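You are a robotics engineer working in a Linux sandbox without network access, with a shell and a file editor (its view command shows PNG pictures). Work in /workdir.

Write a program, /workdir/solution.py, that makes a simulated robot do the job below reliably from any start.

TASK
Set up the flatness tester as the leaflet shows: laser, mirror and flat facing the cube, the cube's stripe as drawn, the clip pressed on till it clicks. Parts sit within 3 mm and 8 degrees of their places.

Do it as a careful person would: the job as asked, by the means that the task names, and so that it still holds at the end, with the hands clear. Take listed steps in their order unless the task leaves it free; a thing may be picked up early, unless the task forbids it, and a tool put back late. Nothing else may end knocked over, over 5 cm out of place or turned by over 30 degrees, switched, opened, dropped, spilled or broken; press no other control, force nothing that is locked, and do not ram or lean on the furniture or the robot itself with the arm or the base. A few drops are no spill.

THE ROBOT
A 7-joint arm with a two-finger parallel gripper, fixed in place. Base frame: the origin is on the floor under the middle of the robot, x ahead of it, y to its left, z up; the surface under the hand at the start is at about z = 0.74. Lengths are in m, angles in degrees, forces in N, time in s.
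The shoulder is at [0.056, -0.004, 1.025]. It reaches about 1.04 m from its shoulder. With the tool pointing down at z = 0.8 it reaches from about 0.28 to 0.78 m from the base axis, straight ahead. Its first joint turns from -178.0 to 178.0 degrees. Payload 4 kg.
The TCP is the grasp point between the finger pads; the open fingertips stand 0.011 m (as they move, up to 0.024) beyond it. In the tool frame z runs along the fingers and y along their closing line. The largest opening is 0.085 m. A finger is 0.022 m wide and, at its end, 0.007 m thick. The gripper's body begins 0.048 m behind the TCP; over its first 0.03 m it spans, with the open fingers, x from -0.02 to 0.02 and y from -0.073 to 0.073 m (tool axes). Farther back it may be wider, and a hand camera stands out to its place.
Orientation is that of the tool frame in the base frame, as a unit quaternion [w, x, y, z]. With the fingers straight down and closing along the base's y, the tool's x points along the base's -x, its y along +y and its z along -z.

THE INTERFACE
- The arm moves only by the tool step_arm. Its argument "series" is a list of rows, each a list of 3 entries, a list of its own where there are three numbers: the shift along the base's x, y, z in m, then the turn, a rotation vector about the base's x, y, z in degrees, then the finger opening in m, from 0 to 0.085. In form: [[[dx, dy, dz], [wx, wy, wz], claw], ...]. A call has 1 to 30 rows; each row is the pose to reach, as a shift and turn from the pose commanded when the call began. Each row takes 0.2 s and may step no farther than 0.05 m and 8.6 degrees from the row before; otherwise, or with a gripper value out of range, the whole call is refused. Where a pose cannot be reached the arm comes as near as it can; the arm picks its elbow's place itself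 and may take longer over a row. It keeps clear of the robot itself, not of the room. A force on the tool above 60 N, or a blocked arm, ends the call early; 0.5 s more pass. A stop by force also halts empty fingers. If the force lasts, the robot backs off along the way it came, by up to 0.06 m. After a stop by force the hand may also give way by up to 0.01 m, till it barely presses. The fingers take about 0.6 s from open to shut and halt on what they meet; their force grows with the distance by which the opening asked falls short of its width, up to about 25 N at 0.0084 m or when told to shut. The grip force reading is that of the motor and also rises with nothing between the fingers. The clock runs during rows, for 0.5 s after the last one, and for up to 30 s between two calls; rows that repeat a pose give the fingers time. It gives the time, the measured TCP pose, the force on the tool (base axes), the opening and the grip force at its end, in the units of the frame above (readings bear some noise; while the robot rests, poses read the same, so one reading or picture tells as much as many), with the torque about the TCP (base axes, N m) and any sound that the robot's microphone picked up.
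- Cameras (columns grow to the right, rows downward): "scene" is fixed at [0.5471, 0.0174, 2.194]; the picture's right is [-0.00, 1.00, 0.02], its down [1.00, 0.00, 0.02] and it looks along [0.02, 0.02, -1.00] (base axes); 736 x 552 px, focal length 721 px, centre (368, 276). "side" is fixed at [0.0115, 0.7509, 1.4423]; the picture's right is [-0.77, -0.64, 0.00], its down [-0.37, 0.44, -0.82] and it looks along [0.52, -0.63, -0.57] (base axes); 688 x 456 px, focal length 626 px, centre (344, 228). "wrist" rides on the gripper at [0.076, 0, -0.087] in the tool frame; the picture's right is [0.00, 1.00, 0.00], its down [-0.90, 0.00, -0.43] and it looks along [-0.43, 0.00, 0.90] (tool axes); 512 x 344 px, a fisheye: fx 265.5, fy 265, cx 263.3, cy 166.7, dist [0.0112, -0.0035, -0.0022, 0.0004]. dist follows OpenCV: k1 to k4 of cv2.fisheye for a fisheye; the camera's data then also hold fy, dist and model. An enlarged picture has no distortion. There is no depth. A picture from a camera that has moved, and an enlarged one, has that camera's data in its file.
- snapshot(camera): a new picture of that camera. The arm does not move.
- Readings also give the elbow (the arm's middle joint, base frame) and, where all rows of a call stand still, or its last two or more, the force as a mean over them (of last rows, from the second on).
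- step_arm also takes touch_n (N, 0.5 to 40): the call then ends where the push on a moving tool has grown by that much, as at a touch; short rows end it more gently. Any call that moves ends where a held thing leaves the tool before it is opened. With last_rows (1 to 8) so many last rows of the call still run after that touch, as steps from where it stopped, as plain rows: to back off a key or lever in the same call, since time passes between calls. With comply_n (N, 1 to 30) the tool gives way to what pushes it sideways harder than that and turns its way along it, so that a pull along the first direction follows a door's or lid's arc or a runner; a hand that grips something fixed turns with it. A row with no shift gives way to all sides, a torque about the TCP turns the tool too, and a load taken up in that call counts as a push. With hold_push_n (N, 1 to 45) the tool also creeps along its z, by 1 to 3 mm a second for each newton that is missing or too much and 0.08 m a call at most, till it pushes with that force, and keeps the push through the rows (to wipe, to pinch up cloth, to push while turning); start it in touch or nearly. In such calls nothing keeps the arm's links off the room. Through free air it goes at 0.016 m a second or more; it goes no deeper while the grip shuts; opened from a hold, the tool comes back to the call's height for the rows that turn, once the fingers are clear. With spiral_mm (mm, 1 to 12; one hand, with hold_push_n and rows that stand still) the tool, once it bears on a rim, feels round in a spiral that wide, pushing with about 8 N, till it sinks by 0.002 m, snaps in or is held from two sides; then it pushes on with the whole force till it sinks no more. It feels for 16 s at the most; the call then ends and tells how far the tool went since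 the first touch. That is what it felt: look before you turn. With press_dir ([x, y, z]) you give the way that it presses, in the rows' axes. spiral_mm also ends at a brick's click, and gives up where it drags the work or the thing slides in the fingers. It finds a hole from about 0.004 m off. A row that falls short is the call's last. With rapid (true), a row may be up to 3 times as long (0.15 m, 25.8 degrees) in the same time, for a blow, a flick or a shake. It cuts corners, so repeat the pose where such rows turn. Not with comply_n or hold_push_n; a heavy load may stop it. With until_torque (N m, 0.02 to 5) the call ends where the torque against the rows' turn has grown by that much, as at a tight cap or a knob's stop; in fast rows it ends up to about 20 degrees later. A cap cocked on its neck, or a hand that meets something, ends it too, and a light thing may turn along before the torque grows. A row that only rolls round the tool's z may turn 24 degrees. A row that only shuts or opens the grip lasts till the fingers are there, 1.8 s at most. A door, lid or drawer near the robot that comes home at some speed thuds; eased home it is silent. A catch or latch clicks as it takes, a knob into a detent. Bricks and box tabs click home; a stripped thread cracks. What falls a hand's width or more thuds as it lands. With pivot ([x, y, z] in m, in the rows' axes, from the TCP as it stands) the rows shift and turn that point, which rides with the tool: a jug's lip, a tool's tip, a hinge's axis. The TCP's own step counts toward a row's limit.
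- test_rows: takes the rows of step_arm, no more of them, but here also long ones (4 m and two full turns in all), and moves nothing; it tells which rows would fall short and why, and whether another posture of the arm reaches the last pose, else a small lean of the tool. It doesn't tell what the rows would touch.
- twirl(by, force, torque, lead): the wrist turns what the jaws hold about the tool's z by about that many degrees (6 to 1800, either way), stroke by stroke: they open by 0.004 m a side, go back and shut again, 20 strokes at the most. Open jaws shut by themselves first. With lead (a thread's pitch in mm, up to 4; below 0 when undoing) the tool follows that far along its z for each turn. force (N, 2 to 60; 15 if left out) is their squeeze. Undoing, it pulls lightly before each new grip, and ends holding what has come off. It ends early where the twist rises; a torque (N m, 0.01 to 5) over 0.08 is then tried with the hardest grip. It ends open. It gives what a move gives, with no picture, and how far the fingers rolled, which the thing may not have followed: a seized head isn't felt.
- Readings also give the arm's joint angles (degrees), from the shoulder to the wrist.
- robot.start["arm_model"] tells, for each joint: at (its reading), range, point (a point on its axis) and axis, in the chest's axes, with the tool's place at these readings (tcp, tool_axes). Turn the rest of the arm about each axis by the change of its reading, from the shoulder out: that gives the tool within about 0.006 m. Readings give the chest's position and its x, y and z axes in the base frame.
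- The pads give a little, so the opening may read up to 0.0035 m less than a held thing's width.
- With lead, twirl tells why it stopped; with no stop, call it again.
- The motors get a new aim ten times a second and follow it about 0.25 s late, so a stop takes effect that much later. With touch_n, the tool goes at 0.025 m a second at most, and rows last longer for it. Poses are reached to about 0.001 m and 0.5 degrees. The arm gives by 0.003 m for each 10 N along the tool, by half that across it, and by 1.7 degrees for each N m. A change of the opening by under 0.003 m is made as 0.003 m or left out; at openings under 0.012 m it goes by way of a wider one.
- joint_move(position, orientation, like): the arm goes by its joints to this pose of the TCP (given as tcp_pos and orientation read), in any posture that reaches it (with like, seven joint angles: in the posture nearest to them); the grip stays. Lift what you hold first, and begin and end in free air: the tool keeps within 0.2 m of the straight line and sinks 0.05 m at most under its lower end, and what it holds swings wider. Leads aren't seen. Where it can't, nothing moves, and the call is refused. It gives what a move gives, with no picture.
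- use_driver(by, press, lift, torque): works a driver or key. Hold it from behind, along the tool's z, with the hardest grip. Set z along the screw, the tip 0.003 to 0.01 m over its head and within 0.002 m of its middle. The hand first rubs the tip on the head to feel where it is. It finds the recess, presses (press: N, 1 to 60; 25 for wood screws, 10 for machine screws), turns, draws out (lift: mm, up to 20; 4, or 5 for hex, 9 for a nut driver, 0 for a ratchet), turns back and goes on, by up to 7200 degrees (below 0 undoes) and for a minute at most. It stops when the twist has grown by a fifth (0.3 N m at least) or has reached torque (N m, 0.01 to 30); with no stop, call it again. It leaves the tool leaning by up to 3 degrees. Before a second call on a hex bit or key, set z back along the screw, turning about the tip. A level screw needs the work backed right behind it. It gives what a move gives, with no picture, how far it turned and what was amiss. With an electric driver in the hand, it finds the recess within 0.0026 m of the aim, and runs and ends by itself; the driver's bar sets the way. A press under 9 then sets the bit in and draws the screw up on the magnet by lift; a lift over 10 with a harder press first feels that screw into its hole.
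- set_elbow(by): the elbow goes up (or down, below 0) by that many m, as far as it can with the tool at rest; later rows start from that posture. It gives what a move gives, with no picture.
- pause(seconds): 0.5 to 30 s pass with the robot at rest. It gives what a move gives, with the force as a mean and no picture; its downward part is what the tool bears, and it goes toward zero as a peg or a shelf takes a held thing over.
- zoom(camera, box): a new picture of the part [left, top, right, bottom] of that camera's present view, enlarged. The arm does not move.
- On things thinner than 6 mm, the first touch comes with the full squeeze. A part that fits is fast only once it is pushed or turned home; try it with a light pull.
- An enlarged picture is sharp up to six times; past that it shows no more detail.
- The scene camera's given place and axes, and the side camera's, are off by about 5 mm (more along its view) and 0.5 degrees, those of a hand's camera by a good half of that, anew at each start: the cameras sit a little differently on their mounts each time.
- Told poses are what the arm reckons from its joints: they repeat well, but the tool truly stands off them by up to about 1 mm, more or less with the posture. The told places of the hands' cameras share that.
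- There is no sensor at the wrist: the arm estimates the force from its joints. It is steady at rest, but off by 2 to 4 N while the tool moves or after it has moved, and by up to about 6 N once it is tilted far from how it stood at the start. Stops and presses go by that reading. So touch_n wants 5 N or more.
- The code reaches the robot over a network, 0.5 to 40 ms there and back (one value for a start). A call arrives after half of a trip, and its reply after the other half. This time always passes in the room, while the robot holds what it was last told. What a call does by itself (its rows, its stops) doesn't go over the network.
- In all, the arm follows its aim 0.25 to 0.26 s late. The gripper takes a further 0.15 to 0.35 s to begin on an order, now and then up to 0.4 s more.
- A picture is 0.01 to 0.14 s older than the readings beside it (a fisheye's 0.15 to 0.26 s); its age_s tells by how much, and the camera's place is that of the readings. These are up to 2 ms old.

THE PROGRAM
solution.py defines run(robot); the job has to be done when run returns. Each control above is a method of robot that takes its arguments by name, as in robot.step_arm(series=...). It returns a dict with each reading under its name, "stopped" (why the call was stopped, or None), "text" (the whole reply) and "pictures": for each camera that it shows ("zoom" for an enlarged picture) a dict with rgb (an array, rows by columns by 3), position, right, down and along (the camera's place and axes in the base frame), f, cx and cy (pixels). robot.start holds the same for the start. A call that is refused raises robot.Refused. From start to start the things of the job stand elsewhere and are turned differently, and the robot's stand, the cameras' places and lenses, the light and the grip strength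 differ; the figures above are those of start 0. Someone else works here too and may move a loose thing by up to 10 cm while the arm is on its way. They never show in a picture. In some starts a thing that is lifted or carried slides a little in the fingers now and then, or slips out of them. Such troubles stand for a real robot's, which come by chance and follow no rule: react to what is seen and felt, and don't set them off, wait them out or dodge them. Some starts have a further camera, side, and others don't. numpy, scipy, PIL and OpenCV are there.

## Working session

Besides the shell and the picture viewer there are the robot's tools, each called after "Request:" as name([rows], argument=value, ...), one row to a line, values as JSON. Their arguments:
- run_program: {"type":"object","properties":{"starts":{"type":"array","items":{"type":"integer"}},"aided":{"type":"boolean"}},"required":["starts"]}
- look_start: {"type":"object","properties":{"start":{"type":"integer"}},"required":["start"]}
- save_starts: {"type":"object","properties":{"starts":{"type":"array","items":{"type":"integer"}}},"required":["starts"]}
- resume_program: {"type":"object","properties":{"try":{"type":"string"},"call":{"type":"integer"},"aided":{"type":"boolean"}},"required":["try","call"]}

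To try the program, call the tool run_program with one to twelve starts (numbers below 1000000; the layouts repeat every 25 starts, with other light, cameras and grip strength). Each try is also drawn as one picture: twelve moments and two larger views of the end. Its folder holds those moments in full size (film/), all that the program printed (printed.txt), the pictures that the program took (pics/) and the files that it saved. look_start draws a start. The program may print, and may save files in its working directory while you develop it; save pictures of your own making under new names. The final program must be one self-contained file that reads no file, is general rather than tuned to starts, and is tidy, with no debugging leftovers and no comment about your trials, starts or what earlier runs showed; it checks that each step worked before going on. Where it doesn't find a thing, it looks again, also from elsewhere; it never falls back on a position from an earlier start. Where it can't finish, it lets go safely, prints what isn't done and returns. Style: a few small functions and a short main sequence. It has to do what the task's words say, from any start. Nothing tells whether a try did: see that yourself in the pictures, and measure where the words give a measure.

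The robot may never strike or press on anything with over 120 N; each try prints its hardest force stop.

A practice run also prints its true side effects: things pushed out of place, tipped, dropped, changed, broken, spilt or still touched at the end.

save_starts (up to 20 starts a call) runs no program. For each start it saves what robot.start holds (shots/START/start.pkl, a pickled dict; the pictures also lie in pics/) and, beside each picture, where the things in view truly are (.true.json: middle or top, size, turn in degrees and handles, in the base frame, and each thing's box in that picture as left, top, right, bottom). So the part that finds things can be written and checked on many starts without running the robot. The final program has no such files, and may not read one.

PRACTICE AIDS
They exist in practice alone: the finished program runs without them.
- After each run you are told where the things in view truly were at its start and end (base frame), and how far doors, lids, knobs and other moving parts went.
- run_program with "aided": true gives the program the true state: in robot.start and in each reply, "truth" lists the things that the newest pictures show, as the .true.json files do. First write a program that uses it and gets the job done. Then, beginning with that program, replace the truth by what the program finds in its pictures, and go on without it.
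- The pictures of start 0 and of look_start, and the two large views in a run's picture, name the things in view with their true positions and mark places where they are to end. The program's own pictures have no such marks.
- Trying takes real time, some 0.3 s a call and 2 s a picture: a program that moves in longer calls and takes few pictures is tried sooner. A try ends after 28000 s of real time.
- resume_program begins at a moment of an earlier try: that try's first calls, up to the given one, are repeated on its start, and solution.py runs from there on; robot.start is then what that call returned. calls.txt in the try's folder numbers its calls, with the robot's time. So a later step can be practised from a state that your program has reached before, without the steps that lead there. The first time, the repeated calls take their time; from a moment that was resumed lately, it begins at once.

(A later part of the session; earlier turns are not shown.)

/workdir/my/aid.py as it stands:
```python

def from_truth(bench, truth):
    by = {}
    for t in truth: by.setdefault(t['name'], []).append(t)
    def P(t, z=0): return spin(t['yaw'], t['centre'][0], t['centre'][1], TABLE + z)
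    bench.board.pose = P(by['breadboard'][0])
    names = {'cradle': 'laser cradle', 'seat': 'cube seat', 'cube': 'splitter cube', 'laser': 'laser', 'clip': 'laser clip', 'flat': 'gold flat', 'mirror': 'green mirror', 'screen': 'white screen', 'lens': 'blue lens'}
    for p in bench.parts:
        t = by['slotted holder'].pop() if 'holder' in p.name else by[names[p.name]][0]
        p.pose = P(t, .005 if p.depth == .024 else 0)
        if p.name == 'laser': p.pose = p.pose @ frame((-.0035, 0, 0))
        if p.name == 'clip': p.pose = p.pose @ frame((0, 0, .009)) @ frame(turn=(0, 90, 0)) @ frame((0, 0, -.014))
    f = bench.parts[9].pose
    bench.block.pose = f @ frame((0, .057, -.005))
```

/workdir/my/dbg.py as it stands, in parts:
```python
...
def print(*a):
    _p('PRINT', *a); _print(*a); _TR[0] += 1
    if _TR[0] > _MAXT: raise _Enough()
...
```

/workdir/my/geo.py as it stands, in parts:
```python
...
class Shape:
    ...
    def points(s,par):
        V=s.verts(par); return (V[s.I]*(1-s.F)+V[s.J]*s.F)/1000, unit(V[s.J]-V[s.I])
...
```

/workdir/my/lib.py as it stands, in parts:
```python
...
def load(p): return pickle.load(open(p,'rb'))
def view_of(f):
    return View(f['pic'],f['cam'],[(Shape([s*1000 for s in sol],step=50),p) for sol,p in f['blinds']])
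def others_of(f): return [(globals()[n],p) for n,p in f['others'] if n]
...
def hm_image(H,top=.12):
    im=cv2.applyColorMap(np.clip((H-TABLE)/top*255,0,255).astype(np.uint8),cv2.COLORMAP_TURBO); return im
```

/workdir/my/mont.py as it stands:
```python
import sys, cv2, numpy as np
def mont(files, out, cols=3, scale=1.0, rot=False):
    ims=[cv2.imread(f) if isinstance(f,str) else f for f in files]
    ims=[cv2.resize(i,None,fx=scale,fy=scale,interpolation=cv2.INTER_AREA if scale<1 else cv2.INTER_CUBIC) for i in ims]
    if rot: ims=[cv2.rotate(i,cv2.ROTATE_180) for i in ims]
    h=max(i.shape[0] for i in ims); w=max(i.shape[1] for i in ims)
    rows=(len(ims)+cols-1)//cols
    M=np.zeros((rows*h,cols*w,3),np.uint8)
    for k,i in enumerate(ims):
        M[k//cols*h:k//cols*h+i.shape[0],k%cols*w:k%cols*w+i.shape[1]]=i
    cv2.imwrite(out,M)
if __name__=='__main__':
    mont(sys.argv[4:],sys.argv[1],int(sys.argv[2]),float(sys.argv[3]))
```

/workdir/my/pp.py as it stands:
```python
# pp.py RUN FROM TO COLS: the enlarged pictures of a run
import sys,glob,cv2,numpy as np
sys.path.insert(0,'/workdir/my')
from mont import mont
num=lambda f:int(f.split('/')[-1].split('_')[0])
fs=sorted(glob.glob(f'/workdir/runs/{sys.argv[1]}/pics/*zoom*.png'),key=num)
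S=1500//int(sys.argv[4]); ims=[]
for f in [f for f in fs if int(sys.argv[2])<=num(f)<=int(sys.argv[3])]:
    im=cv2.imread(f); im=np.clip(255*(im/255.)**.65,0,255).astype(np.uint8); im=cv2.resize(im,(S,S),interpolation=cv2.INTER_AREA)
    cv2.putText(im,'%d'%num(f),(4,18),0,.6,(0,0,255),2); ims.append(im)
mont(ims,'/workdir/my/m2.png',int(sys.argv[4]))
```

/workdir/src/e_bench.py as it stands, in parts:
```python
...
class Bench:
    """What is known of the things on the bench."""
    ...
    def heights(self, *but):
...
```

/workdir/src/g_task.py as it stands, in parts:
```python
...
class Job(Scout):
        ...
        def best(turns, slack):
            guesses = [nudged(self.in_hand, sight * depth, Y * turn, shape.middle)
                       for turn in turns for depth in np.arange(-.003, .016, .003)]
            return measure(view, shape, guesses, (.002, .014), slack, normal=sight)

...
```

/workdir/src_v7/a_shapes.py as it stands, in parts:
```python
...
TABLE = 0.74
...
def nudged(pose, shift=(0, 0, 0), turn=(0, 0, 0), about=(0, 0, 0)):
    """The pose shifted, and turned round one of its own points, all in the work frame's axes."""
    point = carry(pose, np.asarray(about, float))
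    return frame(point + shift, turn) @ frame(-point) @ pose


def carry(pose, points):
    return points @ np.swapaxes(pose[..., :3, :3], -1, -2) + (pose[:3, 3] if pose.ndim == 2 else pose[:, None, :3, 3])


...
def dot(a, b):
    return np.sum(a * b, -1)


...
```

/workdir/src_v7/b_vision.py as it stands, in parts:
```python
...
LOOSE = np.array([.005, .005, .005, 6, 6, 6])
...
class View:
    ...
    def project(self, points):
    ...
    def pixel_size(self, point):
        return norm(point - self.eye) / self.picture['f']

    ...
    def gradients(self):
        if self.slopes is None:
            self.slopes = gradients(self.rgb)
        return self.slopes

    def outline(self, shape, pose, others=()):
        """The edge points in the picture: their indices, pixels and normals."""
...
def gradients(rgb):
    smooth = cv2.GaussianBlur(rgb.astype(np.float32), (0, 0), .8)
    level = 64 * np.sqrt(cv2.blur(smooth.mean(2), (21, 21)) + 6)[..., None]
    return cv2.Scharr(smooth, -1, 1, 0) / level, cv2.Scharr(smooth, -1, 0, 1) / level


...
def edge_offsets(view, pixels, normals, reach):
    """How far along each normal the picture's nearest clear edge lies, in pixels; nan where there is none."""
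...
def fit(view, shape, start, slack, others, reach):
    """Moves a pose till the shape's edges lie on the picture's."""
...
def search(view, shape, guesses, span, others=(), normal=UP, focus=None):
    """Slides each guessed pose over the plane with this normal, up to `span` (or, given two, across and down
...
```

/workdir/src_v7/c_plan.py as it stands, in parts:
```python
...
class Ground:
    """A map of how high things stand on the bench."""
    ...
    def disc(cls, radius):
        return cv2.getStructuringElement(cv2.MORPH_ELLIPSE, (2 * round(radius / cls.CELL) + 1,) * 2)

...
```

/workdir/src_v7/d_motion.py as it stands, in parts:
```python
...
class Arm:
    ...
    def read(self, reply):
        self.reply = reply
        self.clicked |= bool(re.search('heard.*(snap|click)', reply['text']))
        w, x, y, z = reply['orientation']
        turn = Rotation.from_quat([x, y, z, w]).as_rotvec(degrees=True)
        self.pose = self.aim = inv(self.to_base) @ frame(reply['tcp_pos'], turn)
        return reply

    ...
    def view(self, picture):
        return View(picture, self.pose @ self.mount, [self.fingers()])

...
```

View /workdir/runs/040_start7000/film.png

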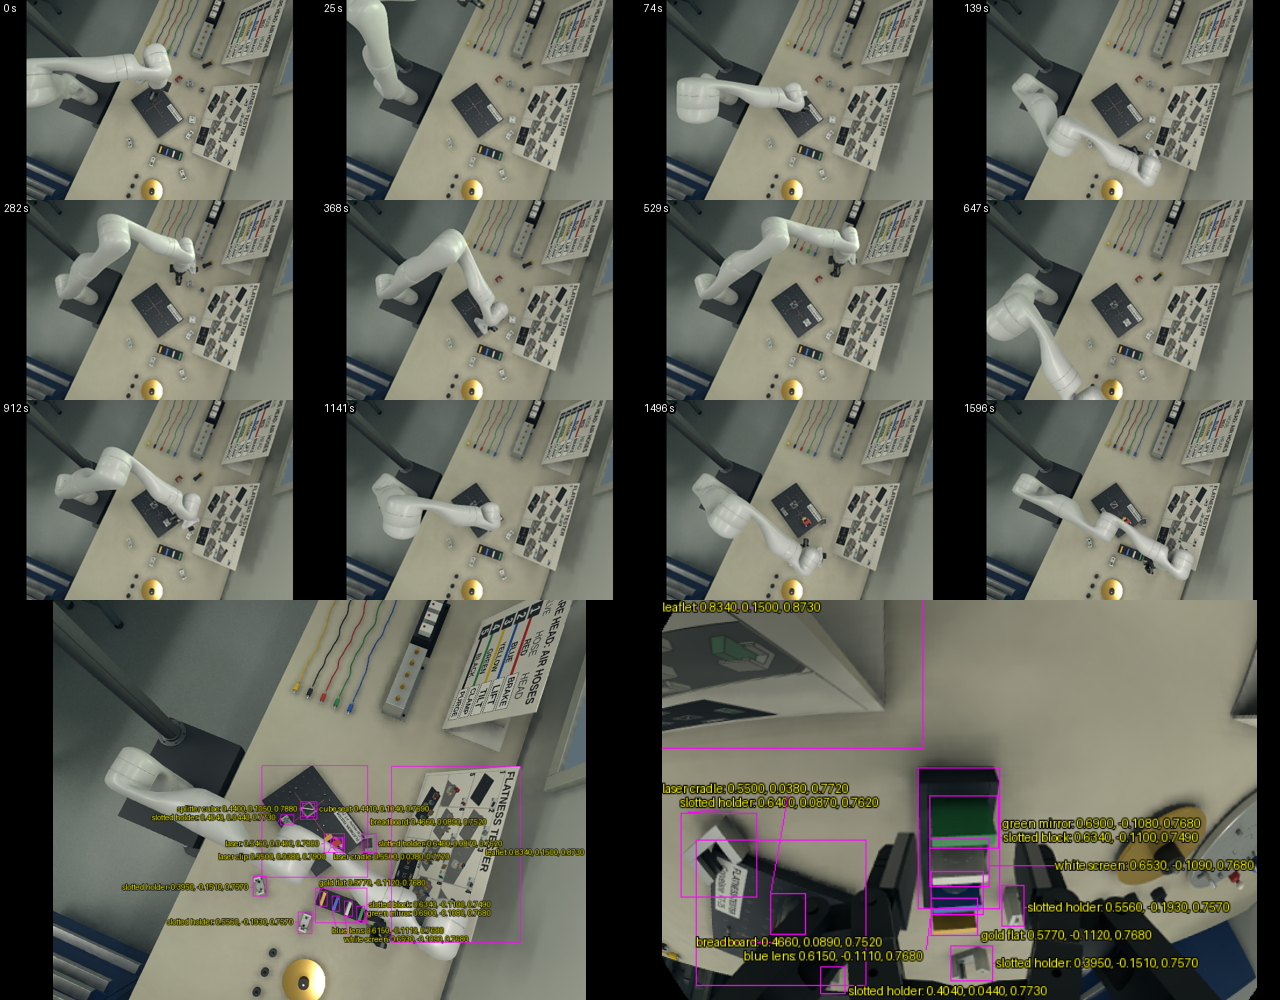

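```bash
cd /workdir; cat src/f_survey.py; sed -n '/^def agreement/,$p' src/b_vision.py
```

```text
# ---------------------------------------------------------------- the survey

SEARCH_ORDER = (BLOCK, FACED_PLATE, CLEAR_PLATE, SEAT, LASER, CRADLE, CUBE, CLIP, HOLDER)    # hardest to mistake first


class Overhead:
    """A view's sharp edges as if seen straight down from its eye, to be laid on the map at any height. To save
    memory its layer is in bytes: six slopes (plus one, where valid), their squared length, and where it is valid."""
    PIXEL, SIZE, ONE = .0015, 760, 127

    def __init__(self, view):
        self.eye, n = view.eye, self.SIZE
        level = View({'rgb': None, 'f': (self.eye[2] - TABLE) / self.PIXEL, 'cx': n / 2, 'cy': n / 2},
                     frame(self.eye, unit(np.array([1., 1, 0])) * 180))
        coarse = view.project(self.eye + level.rays(np.dstack(np.mgrid[:n:4, :n:4][::-1]) + 1.5))
        source = cv2.resize(coarse.astype(np.float32), (n, n))
        free = np.pad(np.ones(np.array(view.rgb.shape[:2]) - 2, np.uint8), 1)
        for shape, at in view.blinds:
            for solid in shape.solids:
                cv2.fillConvexPoly(free, cv2.convexHull(view.project(carry(at, solid)).astype(np.int32)), 0)
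        valid = cv2.remap(cv2.erode(free, np.ones((7, 7))), source, None, cv2.INTER_NEAREST).astype(np.float32)
        slopes = np.dstack(gradients(cv2.remap(view.rgb, source, None, cv2.INTER_LINEAR)))
        sharp = np.maximum(norm(slopes, axis=2) - .9 * norm(cv2.GaussianBlur(slopes, (0, 0), 2.5), axis=2), 0)
        edges = cv2.GaussianBlur(unit(slopes) * (valid * sharp / np.hypot(sharp, .08))[..., None], (0, 0), .6)
        layer = np.dstack([edges + valid[..., None], dot(edges, edges), valid])
        self.layer = cv2.convertScaleAbs(layer, None, self.ONE)

    def placing(self, z):
        """The affine map from the map's cells to the layer's pixels, for things at this height."""
        pixel = self.PIXEL * (self.eye[2] - z) / (self.eye[2] - TABLE)
        origin = (Ground.ORIGIN - self.eye[:2]) / pixel + self.SIZE / 2 - .5
        return np.c_[np.eye(2) * Ground.CELL / pixel, origin[::-1]]


def edge_points(views):
    """Points on the edges of things: where the views agree best when laid over each other at a height."""
    overheads, points = [Overhead(view) for view in views], []
    for z in TABLE + np.arange(-.003, .28, .003):
        total = np.zeros(Ground.SIZE + (8,), np.float32)
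        for overhead in overheads:
            total += cv2.warpAffine(overhead.layer, overhead.placing(z), Ground.SIZE[::-1],
                                    flags=cv2.INTER_LINEAR | cv2.WARP_INVERSE_MAP)
        total /= Overhead.ONE
        count = total[..., 7]
        total[..., :6] -= count[..., None]
        shared = np.einsum('ijk,ijk->ij', total[..., :6], total[..., :6]) - total[..., 6]
        score = cv2.GaussianBlur(shared / (count * (count - 1) + 2), (0, 0), .7) * (count > 2.5)
        cells = np.argwhere(score > .2)
        points.append(np.c_[Ground.ORIGIN + cells * Ground.CELL, np.full(len(cells), z), score[tuple(cells.T)]])
    points = np.vstack(points)
    wins, seen = np.zeros((2, len(points)))
    for overhead in overheads:
        pixels = (points[:, :2] - overhead.eye[:2]) * (overhead.eye[2] - TABLE) / (overhead.eye[2] - points[:, 2:3])
        pixels = tuple(np.clip(pixels / Overhead.PIXEL + Overhead.SIZE / 2, 0, Overhead.SIZE - 1).astype(int).T)
        best = np.zeros((Overhead.SIZE,) * 2, np.float32)
        np.maximum.at(best, pixels, points[:, 3])
        valid = overhead.layer[pixels][:, 7] > 0
        wins, seen = wins + valid * (points[:, 3] > .88 * cv2.dilate(best, np.ones((3, 3)))[pixels]), seen + valid
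    return points[wins >= .42 * seen, :3]


def edge_heights(views):
    """A map of how high the edges of things lie, without stray specks."""
    points = edge_points(views)
    near = KDTree(points / (Ground.CELL, Ground.CELL, .003))
    line = connected_components(near.sparse_distance_matrix(near, 1.8, output_type='coo_matrix'))[1]
    points, heights = points[np.bincount(line)[line] >= 16], np.full(Ground.SIZE, TABLE, np.float32)
    np.maximum.at(heights, tuple(Ground.cells(points).T), points[:, 2])
    return heights


def best_views(views, point, radius):
    """The views that show the surroundings of a point, the sharpest and fullest first."""
    around, rated = point + ring((0, 0, 0), radius, n=12), []
    for view in views:
        shown = view.shows(view.project(around))
        for shape, at in view.blinds:
            shown &= ~shape.hides(carry(inv(at), around), carry(inv(at), view.eye))
        rated += [(norm(point - view.eye) / shown.mean() ** 2, view)] if shown.mean() > .5 else []
    return [view for _, view in sorted(rated, key=lambda r: r[0])]


def support(views, part, pose, others):
    """How well the best few views agree with a part's lying about so, and the pose fitted to them."""
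    shape = part.shape
    best = best_views(views, carry(pose, shape.middle), shape.radius)[:4]
    if not best:
        return 0., pose
    pose = fit(best[0], shape, pose, LYING, others, shape.radius / 12)
    total = sum(agreement(view, shape, fit(view, shape, pose, LYING / 20, others, 0), others) for view in best)
    coloured = part.colour in [colour(best[0], shape, pose @ spin(turn), others) for turn in (0, 180)]
    return total / (len(best) + .3) + .25 * coloured, pose


def ranked(views, part, poses, others):
    rated = [support(views, part, pose, others) for pose in poses]
    return [pose for _, pose in sorted(rated, key=lambda found: -found[0])]


def hunt(views, shape, rests, places, span, possible=lambda pose: True):
    """Tries resting poses within `span` of each place; gives the best matches, two at a spot at the most."""
    matches, distinct = [], []
    for place in places:
        for view in best_views(views, place + UP * shape.middle[2], shape.radius + span / 2)[:1]:
            found = search(view, shape, [frame(place) @ rest for rest in rests], span)
            matches += [match for match in found[:8] if possible(match[1])]
    for _, pose in sorted(matches, key=lambda match: -match[0])[:400]:
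        if sum(norm(carry(pose, shape.middle) - carry(p, shape.middle)) < .02 for p in distinct) < 2:
            distinct.append(pose)
    return distinct


class Finder:
    """Looks for lost parts in a set of views, all over the bench or only round a point."""

    def __init__(self, views, bench, near=None):
        self.views, self.bench, self.matches = views, bench, {}
        if near is None:
            grid = box(np.arange(.25, 1, .07), np.arange(-.595, .6, .07), [0])
            self.grid = grid[(norm(grid, axis=1) > .28) & (norm(grid, axis=1) < 1.03)]
        else:
            self.grid = near * (1, 1, 0) + box(*[np.arange(-.105, .11, .07)] * 2, [0])

    def lying(self, part, up, lift):
        """Matches for the part with this axis up, `lift` above what is under it."""
        shape, floor, key = part.shape, self.bench.floor, (part.shape, tuple(up), lift)

        def borne(pose):
            return abs(carry(pose, shape.corners)[:, 2].min() - lift - floor(carry(pose, shape.middle))) < .006

        if key not in self.matches:
            cell = box((-.035, .035), (-.035, .035), [0])
            places = [point + UP * (z + lift) for point in self.grid for z in set(map(floor, point + cell))]
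            period = 180 if abs(up[2]) > .99 and 180 in part.turns else 360
            rests = [shape.resting(up, yaw) for yaw in range(0, period, 10)]
            self.matches[key] = hunt(self.views, shape, rests, places, .05, borne)
        return self.matches[key]

    def slotted(self, part):
        """The poses in which a plate may stand in the block, the likeliest first."""
        block = self.bench.block.pose
        if block is None or part.shape not in (FACED_PLATE, CLEAR_PLATE):
            return []
        slots = [block @ frame(slot) for slot in SLOTS if best_views(self.views, carry(block, slot), .03)]
        vacant = [slot for slot in slots if self.bench.vacant(part, slot)]
        return ranked(self.views, part, vacant, self.bench.things(part))

    def leads(self, part, sides, lift=0.):
        """Poses in which the part may lie with one of these axes up, the likeliest first."""
        ground, found = self.bench.ground(part), []
        for poses in (self.lying(part, up, lift) for up in sides):
            in_the_open = (pose for pose in poses if ground.overlap(carry(pose, part.shape.middle)[None], 0) < .065)
            found += itertools.islice((pose for pose in in_the_open if self.bench.vacant(part, pose)), 16)
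        return ranked(self.views, part, found, self.bench.things(part))[:4]
def agreement(view, shape, pose, others=()):
    close = borne_out(view, shape, pose, others)
    return close.sum() / (len(close) + 5)


def evidence(view, shape, pose, others=()):
    """Unlike the agreement, this grows with the length of the edges in sight, so it can rank rival poses."""
    close = borne_out(view, shape, pose, others)
    return close.sum() - .5 * (~close).sum()


def believed(score, pose, expected, point):
    return score > (LIKELY if norm(carry(pose, point) - carry(expected, point)) < .0025 else SURE)


def colour(view, shape, pose, others):
    """The name of the colour of a shape's +x end."""
    seen = shape.visible(pose, view.eye, [*others, *view.blinds])
    seen = seen[(shape.points[seen, 0] > shape.high[0] - .018) & ~shape.is_mark[seen]]
    pixels = view.project(carry(pose, shape.points[seen] - .002 * (shape.n1[seen] + shape.n2[seen])))
    columns, rows = np.rint(pixels[view.shows(pixels)]).astype(int).T
    rgb = np.median(view.rgb[rows, columns], 0) + 1. if len(rows) else np.ones(3)
    return min(COLOURS, key=lambda name: norm(rgb / rgb.sum() - COLOURS[name]))


def fit(view, shape, start, slack, others, reach):
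    """Moves a pose till the shape's edges lie on the picture's."""
    def moved(x):
        return nudged(start, x[:3] * slack[:3], x[3:] * slack[3:], shape.middle)

    x, pixel = np.zeros(6), view.pixel_size(carry(start, shape.middle))
    for span in np.geomspace(max(reach / pixel, 3), 2.5, 6):
        seen, pixels, normals = view.outline(shape, moved(x), others)
        offsets = edge_offsets(view, pixels, normals, span)
        found = np.isfinite(offsets)
        if found.sum() < 15:
            return start
        points, normals, offsets = shape.points[seen[found]], normals[found], offsets[found]
        slope = np.array([dot(view.project(carry(moved(x + d), points)) - pixels[found], normals)
                          for d in np.eye(6) * 1e-4]).T / 1e-4
        step = np.zeros(6)
        for _ in range(5):
            weight = 200 / len(points) / (span / 3) ** 2 / (1 + ((offsets - slope @ step) / (span / 5)) ** 2)
            step = np.linalg.solve(slope.T * weight @ slope + np.eye(6), slope.T * weight @ offsets - x)
        x += step
    return moved(x)


def search(view, shape, guesses, span, others=(), normal=UP, focus=None):
    """Slides each guessed pose over the plane with this normal, up to `span` (or, given two, across and down
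    the picture); gives the best matches. `focus` is the centre and radius of a piece of the shape to go by."""
    centre, radius = focus or (np.mean([carry(pose, shape.middle) for pose in guesses], 0), shape.radius)
    pixel = max(radius / (120 if focus else 42), .7 * view.pixel_size(centre))
    patch = view.patch(centre, 1.15 * radius + np.max(span) + 4 * pixel, pixel)
    field = cv2.GaussianBlur(edge_field(*patch.gradients()), (0, 0), .6)
    margin, matches = (np.ones(2) * span / pixel).astype(int), []
    for pose in guesses:
        _, pixels, normals = patch.outline(shape, pose, others)
        inner = patch.shows(pixels, margin + 1)
        cell, (nx, ny) = np.rint(pixels[inner]).astype(int) - margin, normals[inner].T
        stencil = np.zeros((*(len(field) - 2 * margin[::-1]), 2), np.float32)
        stencil[cell[:, 1], cell[:, 0]] = np.c_[nx * nx - ny * ny, 2 * nx * ny]
        scores = cv2.matchTemplate(field, stencil, cv2.TM_CCORR) / (dot(stencil, stencil).sum() + 20)
        _, score, _, where = cv2.minMaxLoc(scores)
        ray = patch.rays(patch.project(centre) + where - margin)
        hit = patch.eye + ray * dot(centre - patch.eye, normal) / dot(ray, normal)
        matches.append((score, nudged(pose, hit - centre)))
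    return sorted(matches, key=lambda match: -match[0])


def measure(view, shape, guesses, span, slack, others=(), **how):
    """The best fit from the guesses' best matches."""
    starts = [start for _, start in search(view, shape, guesses, span, others, **how)[:3]]
    reaches = (.0006, .0012) if 'focus' in how else (shape.radius / 40, shape.radius / 16)
    fits = [fit(view, shape, start, slack, others, reach) for start in starts for reach in reaches]
    return max(fits, key=lambda pose: evidence(view, shape, pose, others))


def measure_leaning(view, shape, pose, span, others):
    """The best fit when the shape may be tilted any way from this pose."""
    dice, sight = np.random.default_rng(0), unit(carry(pose, shape.middle) - view.eye)
    for spread in (16, 9, 4):
        throws = dice.normal(0, spread, (10 * spread, 4))
        guesses = [nudged(pose, sight * throw[3] / 2500, throw[:3], shape.middle) for throw in throws]
        rivals = pose, measure(view, shape, [pose, *guesses], span, LOOSE, others)
        pose = max(rivals, key=lambda rival: evidence(view, shape, rival, others))
    return pose
```

```bash
cd /workdir; R=runs/040_start7000; ls $R/pics | grep png | awk -F_ '{printf "%s_%s ", $1,$2}' | tr -d '.png' | tail -c 1300; echo; grep -n "LOOK_AROUND" $R/log.txt; n=$(grep -n "PRINT" $R/log.txt | head -1 | cut -d: -f1); sed -n "$((n-4)),$((n+12))p" $R/log.txt | cut -c1-220
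```

```text
t 296_wrist 298_wrist 301_zoom 303_zoom 305_zoom 307_zoom 310_zoom 312_zoom 315_zoom 317_zoom 319_zoom 321_zoom 323_zoom 325_zoom 327_zoom 329_zoom 331_zoom 333_zoom 336_zoom 338_zoom 340_zoom 343_zoom 345_zoom 347_zoom 349_zoom 352_zoom 354_zoom 356_zoom 358_zoom 360_zoom 362_zoom 364_zoom 366_zoom 369_zoom 371_zoom 373_zoom 376_zoom 378_zoom 380_zoom 382_zoom 384_zoom 387_zoom 389_zoom 391_zoom 393_zoom 396_zoom 398_zoom 400_zoom 402_zoom 404_zoom 406_zoom 408_zoom 410_zoom 412_zoom 414_zoom 420_zoom 427_zoom 429_zoom 436_zoom 442_zoom 453_zoom 456_zoom 462_zoom 468_zoom 470_zoom 480_zoom 483_zoom 485_zoom 487_zoom 489_zoom 491_zoom 493_zoom 495_zoom 497_zoom 499_zoom 504_zoom 506_zoom 508_zoom 512_zoom 514_wrist 516_wrist 518_wrist 520_wrist 522_wrist 524_wrist 526_wrist 528_wrist 530_wrist 532_wrist 534_wrist 536_wrist 538_wrist 540_wrist 542_wrist 544_wrist 546_wrist 548_wrist 552_zoom 554_zoom 556_zoom 558_zoom 560_zoom 562_zoom 564_zoom 566_zoom 568_zoom 570_zoom 572_zoom 574_zoom 576_zoom 578_zoom 580_zoom 582_zoom 585_zoom 587_zoom 589_zoom 591_zoom 593_zoom 595_zoom 597_zoom 600_zoom 610_zoom 612_zoom 614_zoom 616_zoom 619_zoom 621_zoom 623_zoom 633_zoom 635_zoom 637_zoom 639_zoom 641_zoom 643_zoom 645_zoom 647_zoom 649_zoom 651_zoom 653_zoom 655_zoom 658_zoom 660_zoom 
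113:[1303] LOOK_AROUND
333:[2015] LOOK_AROUND
454:[2541] LOOK_AROUND
539:[2805] LOOK_AROUND
[1998]    mv2 [ 663.1 -194.6  772.6] [141  10   0] e [ 0.6 -0.2  1. ] 0.2 F [0.5, -1.8, 1.9] w48.0 J [  8  54   8  76  -4  42 -20] t1191  
[2000]    mv3 [ 662.6 -194.5  791.6] [141  10   0] e [-0.1  0.  -0.3] 0.2 F [2.9, -1.0, -3.3] w48.0 J [  8  52   8  75  -4  44 -20] t1192  
[2000] INSERT
[2003]    mv28 [ 643.7 -177.8  873.3] [154  10   0] e [ 238.1 -201.4   47.6] 154.8 F [2.7, -0.6, 0.4] w9.6 J [ 6 42  4 78 -2 50 -8] t1193  ['stopped in row 4: the held thing left the tool; the commanded pose is now the m
[2003] PRINT Looking again: stopped in row 4: the held thing left the tool; the commanded pose is now the measured one
[2003] FREE_HAND
[2005]    mv2 [ 643.2 -177.7  880. ] [154  10   0] e [-0.5  0.1  0. ] 0.2 F [3.5, -1.0, -1.5] w0.0 J [ 6 42  4 77 -2 51 -8] t1194  
[2007]    mv2 [ 643.3 -177.7  879.9] [154  10   0] e [-0.3  0.  -0.1] 0.1 F [3.4, -1.0, -1.4] w0.0 J [ 6 42  4 77 -2 51 -8] t1195  
[2009]    mv2 [ 643.3 -177.7  879.9] [154  10   0] e [ 0.   0.  -0.1] 0.0 F [3.3, -0.9, -1.4] w0.0 J [ 6 42  4 77 -2 51 -8] t1196  
[2009] TAKE_STOCK
[2013]    mv8 [490.9 -69.  947.4] [150 -10   0] e [-0.1  0.2  0.3] 0.3 F [0.7, 0.1, -2.4] w85.2 J [ 10  29   3  87  -5  73 -16] t1198  
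[2015]  fit#89 sight_board BOARD score 0.96/482 [470.5 -56.9 739.4] [128.3   0.    0.3] moved [-0.7  0.9 -0.6] [-0.2  0.3 -0.5]
[2015] FIND mirror holder
[2015] LOOK_AROUND
[2019]    mv9 [ 646.3 -195.2  929.2] [100 -10   0] e [-0.1 -0.1 -0.3] 0.2 F [-0.4, -1.6, 0.1] w85.2 J [  2  53  13  46 -18  88 -52] t1201  
[2025]    mv11 [ 631.9 -173.8  930.3] [160   0   0] e [-0.1 -0.2  0.3] 0.4 F [1.0, -1.5, -1.3] w85.2 J [ 5 44  4 62 -3 74 -2] t1204  
[2030]    mv11 [ 657.1 -166.1  929.8] [-140  -10    0] e [0.3 0.2 0.3] 0.1 F [2.0, -2.8, -0.8] w85.2 J [ 7 54 -5 43 12 90 50] t1207  
```

```bash
cd /workdir; python3 my/pp.py 040_start7000 485 508 4; sed -n '1,/^def agreement/p' src/b_vision.py
```

```text
# ---------------------------------------------------------------- pictures

# How far a fit may shift (m) and turn (degrees) a pose; the last two are in the tool's axes.
LYING = np.array([.02, .02, .0007, .2, .2, 20])
LOOSE = np.array([.005, .005, .005, 6, 6, 6])
SLIDING = np.array([.005, .0005, .005, .1, .1, .1])
SWIVELLING = np.array([.005, .0005, .005, .1, 4, .1])
SURE, LIKELY = .55, .36                              # the agreement asked of a new find, and of a thing that stayed put
CLEARLY = 25                                         # the lead in evidence that settles a choice between poses
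COLOURS = {'gold': (.45, .37, .18), 'green': (.21, .48, .31), 'blue': (.17, .31, .52), 'red': (.5, .26, .24),
           'white': (.32, .345, .335)}


def camera_pose(picture):
    axes = np.array([picture['right'], picture['down'], picture['along']]).T
    return frame(picture['position'], Rotation.from_matrix(axes).as_rotvec(degrees=True))


class View:
    """A picture with the pose of its camera and the (shape, pose) pairs that are always in its way."""

    def __init__(self, picture, pose, blinds=()):
        self.picture, self.pose, self.eye, self.rgb = picture, pose, pose[:3, 3], picture['rgb']
        self.blinds, self.slopes = blinds, None

    def project(self, points):
        lens, seen = self.picture, (points - self.eye) @ self.pose[:3, :3]
        if 'dist' in lens:
            angle = np.arctan2(norm(seen[..., :2], axis=-1, keepdims=True), seen[..., 2:])
            bend = 1 + sum(k * angle ** (2 * i + 2) for i, k in enumerate(lens['dist']))
            flat = unit(seen[..., :2]) * angle * bend
        else:
            flat = seen[..., :2] / np.maximum(seen[..., 2:], 1e-3)
        return flat * (lens['f'], lens.get('fy', lens['f'])) + (lens['cx'] - .5, lens['cy'] - .5)

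    def rays(self, pixels):
        flat = (pixels + .5 - (self.picture['cx'], self.picture['cy'])) / self.picture['f']
        return np.concatenate([flat, np.ones_like(flat[..., :1])], -1) @ self.pose[:3, :3].T

    def shows(self, pixels, border=3):
        return np.all((pixels > border) & (pixels < np.array(self.rgb.shape[1::-1]) - border), -1)

    def pixel_size(self, point):
        return norm(point - self.eye) / self.picture['f']

    def patch(self, centre, half, pixel):
        """An undistorted view aimed at a point, `half` metres to each side, `pixel` metres a pixel."""
        n, pose = 2 * int(half / pixel), self.pose.copy()
        pose[:3, 2] = unit(centre - self.eye)
        pose[:3, 0] = unit(np.cross(pose[:3, 1], pose[:3, 2]))
        pose[:3, 1] = np.cross(pose[:3, 2], pose[:3, 0])
        view = View({'rgb': None, 'f': norm(centre - self.eye) / pixel, 'cx': n / 2, 'cy': n / 2}, pose, self.blinds)
        source = self.project(self.eye + view.rays(np.dstack(np.mgrid[:n, :n][::-1]))).astype(np.float32)
        smooth = cv2.GaussianBlur(self.rgb, (0, 0), max(.4 * pixel / self.pixel_size(centre), .3))
        view.rgb = cv2.remap(smooth, source, None, cv2.INTER_CUBIC, borderMode=cv2.BORDER_REPLICATE)
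        return view

    def gradients(self):
        if self.slopes is None:
            self.slopes = gradients(self.rgb)
        return self.slopes

    def outline(self, shape, pose, others=()):
        """The edge points in the picture: their indices, pixels and normals."""
        seen = shape.visible(pose, self.eye, [*others, *self.blinds])
        pixels = self.project(carry(pose, shape.points[seen]))
        along = self.project(carry(pose, shape.points[seen] + 1e-4 * shape.along[seen])) - pixels
        ok = self.shows(pixels) & (norm(along, axis=1) > .25e-4 / self.pixel_size(pose[:3, 3]))
        return seen[ok], pixels[ok], unit(along[ok])[:, ::-1] * (1, -1)


def gradients(rgb):
    smooth = cv2.GaussianBlur(rgb.astype(np.float32), (0, 0), .8)
    level = 64 * np.sqrt(cv2.blur(smooth.mean(2), (21, 21)) + 6)[..., None]
    return cv2.Scharr(smooth, -1, 1, 0) / level, cv2.Scharr(smooth, -1, 0, 1) / level


def edge_field(gx, gy, faint=.08):
    """Two channels that tell the edges' direction but neither their sign nor, much, their strength."""
    xx, yy, xy = dot(gx, gx), dot(gy, gy), dot(gx, gy)
    return np.dstack([xx - yy, 2 * xy]) / (xx + yy + faint ** 2)[..., None]


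def edge_offsets(view, pixels, normals, reach):
    """How far along each normal the picture's nearest clear edge lies, in pixels; nan where there is none."""
    steps, along = np.arange(-reach, reach + .1, .5), normals[:, ::-1] * (1, -1)
    if not len(pixels):
        return np.zeros(0)
    lines = [(pixels[:, None] + steps[:, None] * normals[:, None] + k * along[:, None]).astype(np.float32)
             for k in (-1.5, 0, 1.5)]
    gx, gy = (sum(cv2.remap(g, line, None, cv2.INTER_LINEAR) for line in lines) / 3 for g in view.gradients())
    across, askew = (norm(gx * d[:, :1, None] + gy * d[:, 1:, None], axis=2) for d in (normals, along))
    before, here, after = across[:, :-2], across[:, 1:-1], across[:, 2:]
    peak = (here > before) & (here >= after) & (here > 2.5 * askew[:, 1:-1]) & (here > .07)
    merit = peak * np.sqrt(np.minimum(here, .4)) / (1 + (2 * steps[1:-1] / reach) ** 2)
    best = np.arange(len(pixels)), merit.argmax(1)
    fine = .25 * (before - after)[best] / np.minimum((before - 2 * here + after)[best], -1e-9)
    return np.where(merit[best] > 0, steps[1:-1][best[1]] + fine, np.nan)


def borne_out(view, shape, pose, others):
    """For each spot of the picture where the shape should show an edge, whether it does."""
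    seen, pixels, normals = view.outline(shape, pose, others)
    pixel, to_eye = view.pixel_size(pose[:3, 3]), carry(inv(pose), view.eye) - shape.points[seen]
    bevel = (dot(to_eye, shape.n1[seen]) > 0) & (dot(to_eye, shape.n2[seen]) > 0) & ~shape.is_mark[seen]
    allowed = np.maximum(.8, (.00018 + .00015 * bevel) / pixel)
    close = abs(edge_offsets(view, pixels, normals, max(3, .0006 / pixel))) < allowed
    spots = np.unique(np.rint(pixels / max(1.5, .0008 / pixel)) @ (1, 1j), return_inverse=True)[1]
    return np.bincount(spots, close) > 0


def agreement(view, shape, pose, others=()):
```

View /workdir/my/m2.png

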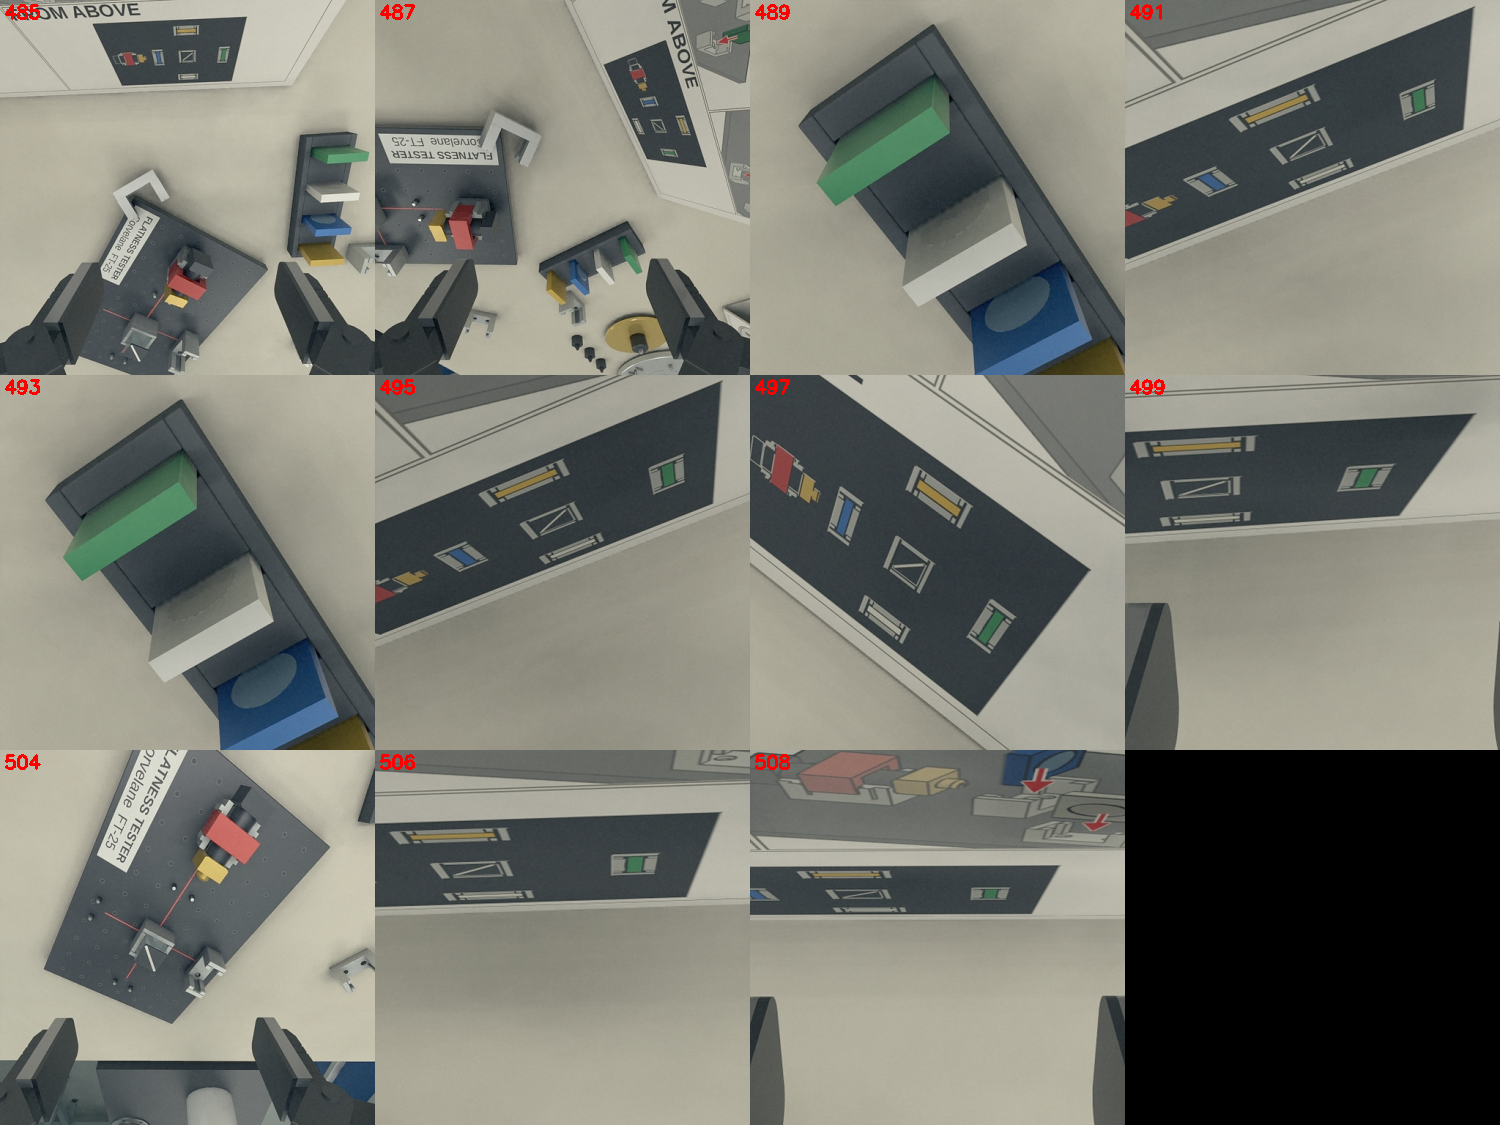

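```bash
cd /workdir; ls runs/*/survey[2-9].pkl; cat > my/t1.py <<'E'
exec(open('/workdir/my/lib.py').read())
R='/workdir/runs/040_start7000/'
s1,s2=load(R+'survey1.pkl'),load(R+'survey2.pkl')
b=Bench()
for p in (b.board,b.block,*b.parts): p.pose=s2['parts'][p.name][0]
next(p for p in b.parts if p.name=='mirror holder').pose=None
known=b.heights()
new=(s2['edges']>cv2.dilate(np.maximum(known,s1['edges']),Ground.disc(.006))+.006)
im=[hm_image(x,.08)[60:480,130:670] for x in (s1['edges'],s2['edges'],known,np.where(new,s2['edges'],TABLE))]
cv2.imwrite('my/m1.png',cv2.resize(np.vstack([np.hstack(im[:2]),np.hstack(im[2:])]),None,fx=1.4,fy=1.4,interpolation=cv2.INTER_NEAREST))
E
python3 my/t1.py; pgrep -f plansim
```

```text
runs/013_start0/survey2.pkl
runs/013_start0/survey3.pkl
runs/013_start0/survey4.pkl
runs/013_start11/survey2.pkl
runs/013_start11/survey3.pkl
runs/013_start11/survey4.pkl
runs/013_start11/survey5.pkl
runs/013_start11/survey6.pkl
runs/013_start11/survey7.pkl
runs/013_start11/survey8.pkl
runs/013_start11/survey9.pkl
runs/013_start3/survey2.pkl
runs/013_start3/survey3.pkl
runs/013_start3/survey4.pkl
runs/013_start3/survey5.pkl
runs/013_start3/survey6.pkl
runs/013_start3/survey7.pkl
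runs/013_start3/survey8.pkl
runs/013_start3/survey9.pkl
runs/013_start4/survey2.pkl
runs/013_start5/survey2.pkl
runs/013_start5/survey3.pkl
runs/013_start5/survey4.pkl
runs/013_start5/survey5.pkl
runs/013_start5/survey6.pkl
runs/013_start6/survey2.pkl
runs/013_start6/survey3.pkl
runs/015_start3/survey2.pkl
runs/018_start1/survey2.pkl
runs/018_start1/survey3.pkl
runs/018_start10/survey2.pkl
runs/018_start10/survey3.pkl
runs/018_start10/survey4.pkl
runs/018_start11/survey2.pkl
runs/018_start11/survey3.pkl
runs/018_start9/survey2.pkl
runs/019_start11/survey2.pkl
runs/019_start3/survey2.pkl
runs/019_start3/survey3.pkl
runs/020_start27/survey2.pkl
runs/020_start28/survey2.pkl
runs/020_start30/survey2.pkl
runs/020_start33/survey2.pkl
runs/028_start147/survey2.pkl
runs/028_start47/survey2.pkl
runs/040_start7000/survey2.pkl
```

View /workdir/my/m1.png

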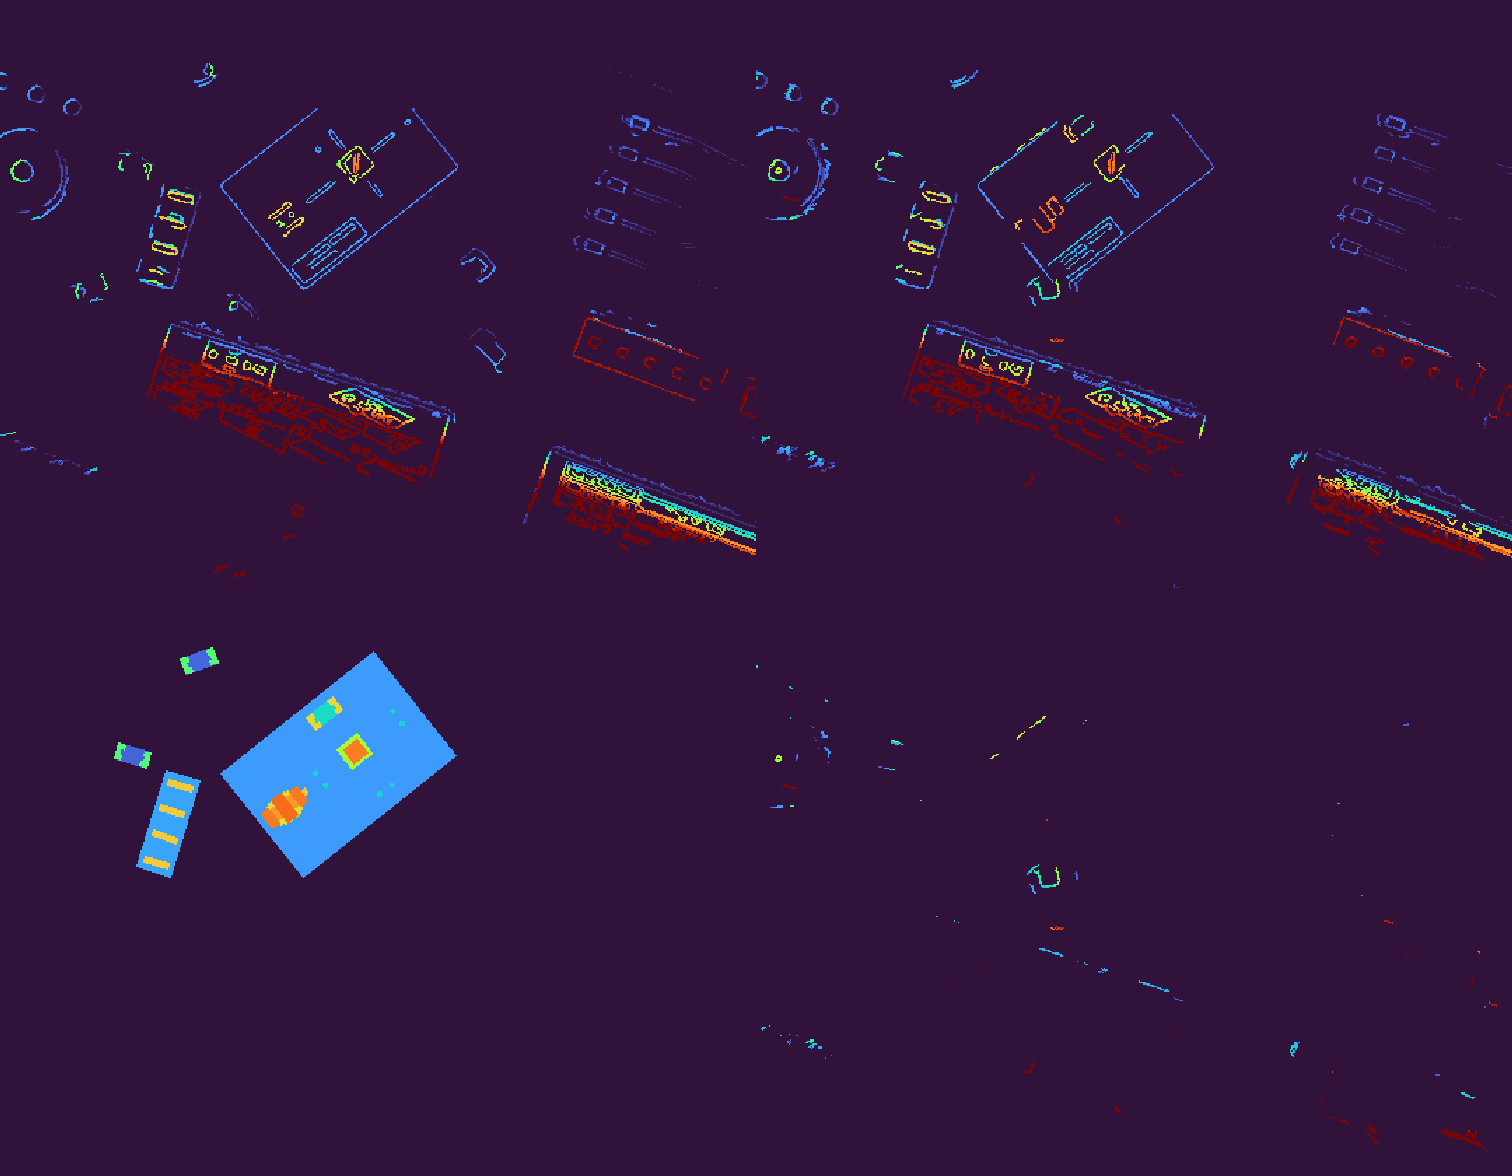

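```bash
cd /workdir; python3 - <<'E'
import re
p='src/b_vision.py'; s=open(p).read()
a=s.index('def fit(view'); b=s.index('def search(')
s=s[:a]+'''def fit(views, shape, start, slack, others, reach):
    """Moves a pose till the shape's edges lie on those of the pictures."""
    def moved(x):
        return nudged(start, x[:3] * slack[:3], x[3:] * slack[3:], shape.middle)

    def misfit(view, stage):
        """For each edge point: how it moves with the pose, and how far it is off, in units of the stage's reach."""
        span = np.geomspace(max(reach / view.pixel_size(carry(start, shape.middle)), 3), 2.5, 6)[stage]
        seen, pixels, normals = view.outline(shape, moved(x), others)
        slope = [dot(view.project(carry(pose, shape.points[seen])) - pixels, normals) / 1e-4 for pose in probes]
        rows = np.c_[np.transpose(slope), edge_offsets(view, pixels, normals, span)] / span
        return rows[np.isfinite(rows[:, 6])]

    x = np.zeros(6)
    for stage in range(6):
        probes, step = [moved(x + d) for d in np.eye(6) * 1e-4], np.zeros(6)
        rows = np.vstack([misfit(view, stage) for view in views])
        if len(rows) < 15:
            return start
        slope, offsets = rows[:, :6], rows[:, 6]
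        for _ in range(5):
            weight = 1800 * len(views) / len(rows) / (1 + 25 * (offsets - slope @ step) ** 2)
            step = np.linalg.solve(slope.T * weight @ slope + np.eye(6), slope.T * weight @ offsets - x)
        x += step
    return moved(x)


'''+s[b:]
open(p,'w').write(s)
for p in ('src/b_vision.py','src/f_survey.py','src/g_task.py'):
    s=open(p).read()
    s=s.replace('fit(view, ','fit([view], ').replace('misfit([view], ','misfit(view, ').replace('fit(best[0], ','fit(best[:1], ')
    open(p,'w').write(s)
E
grep -n "fit(" src/*.py | cut -c1-170; awk 'length>120' src/*.py
cat > my/t2.py <<'E'
exec(open('/workdir/my/lib.py').read())
old={}
exec(''.join(open(f).read() for f in sorted(glob.glob('/workdir/src_v7/*.py'))),old)
F=load('/workdir/runs/040_start7000/fits.pkl')
d=[];t0=t1=0
for f in F[::4]:
    v=view_of(f); sh=globals()[f['name']]; o=others_of(f); st=nudged(f['pose'],(.001,0,0),(0,0,2),sh.middle); v.gradients()
    t=time.time(); a=fit([v],sh,st,LOOSE,o,.002); t0+=time.time()-t; t=time.time(); b=old['fit'](v,sh,st,LOOSE,o,.002); t1+=time.time()-t
    d.append(abs(a-b).max())
print(max(d),t0/len(d),t1/len(d))
E
python3 my/t2.py; cat runs/040_start7000/pics/485_zoom.json; ls runs/040_start7000/pics | grep scene; python3 -c "
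import cv2; print(cv2.imread('/workdir/runs/040_start7000/pics/485_zoom.png').shape)"
```

```text
src/b_vision.py:138:def fit(views, shape, start, slack, others, reach):
src/b_vision.py:143:    def misfit(view, stage):
src/b_vision.py:154:        rows = np.vstack([misfit(view, stage) for view in views])
src/b_vision.py:191:    fits = [fit([view], shape, start, slack, others, reach) for start in starts for reach in reaches]
src/e_bench.py:109:    def misfit(x):
src/f_survey.py:91:    pose = fit(best[:1], shape, pose, LYING, others, shape.radius / 12)
src/f_survey.py:92:    total = sum(agreement(view, shape, fit([view], shape, pose, LYING / 20, others, 0), others) for view in best)
src/g_task.py:65:            leaning = fit([view], shape, pose, LOOSE, others, .0015)
src/g_task.py:91:            tally += [evidence(view, shape, fit([view], shape, rival, LYING / 10, others, 0), others) for rival in rivals]
src/g_task.py:146:        unmoved = fit([view], BOARD, board.pose, 2 * LOOSE, others, .007)
            tally += [evidence(view, shape, fit([view], shape, rival, LYING / 10, others, 0), others) for rival in rivals]
4.228453698296164e-10 0.016861351524911274 0.015265842763389029
{"position": [0.7316, 0.0363, 1.0173], "right": [-0.0005, -1.0, 0.0036], "down": [-0.904, 0.002, 0.4275], "along": [-0.4275, -0.003, -0.904], "f": 347.5, "cx": 260.4, "cy": 295.2, "age_s": 0.201}259_scene.json
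259_scene.png
(512, 512, 3)
```

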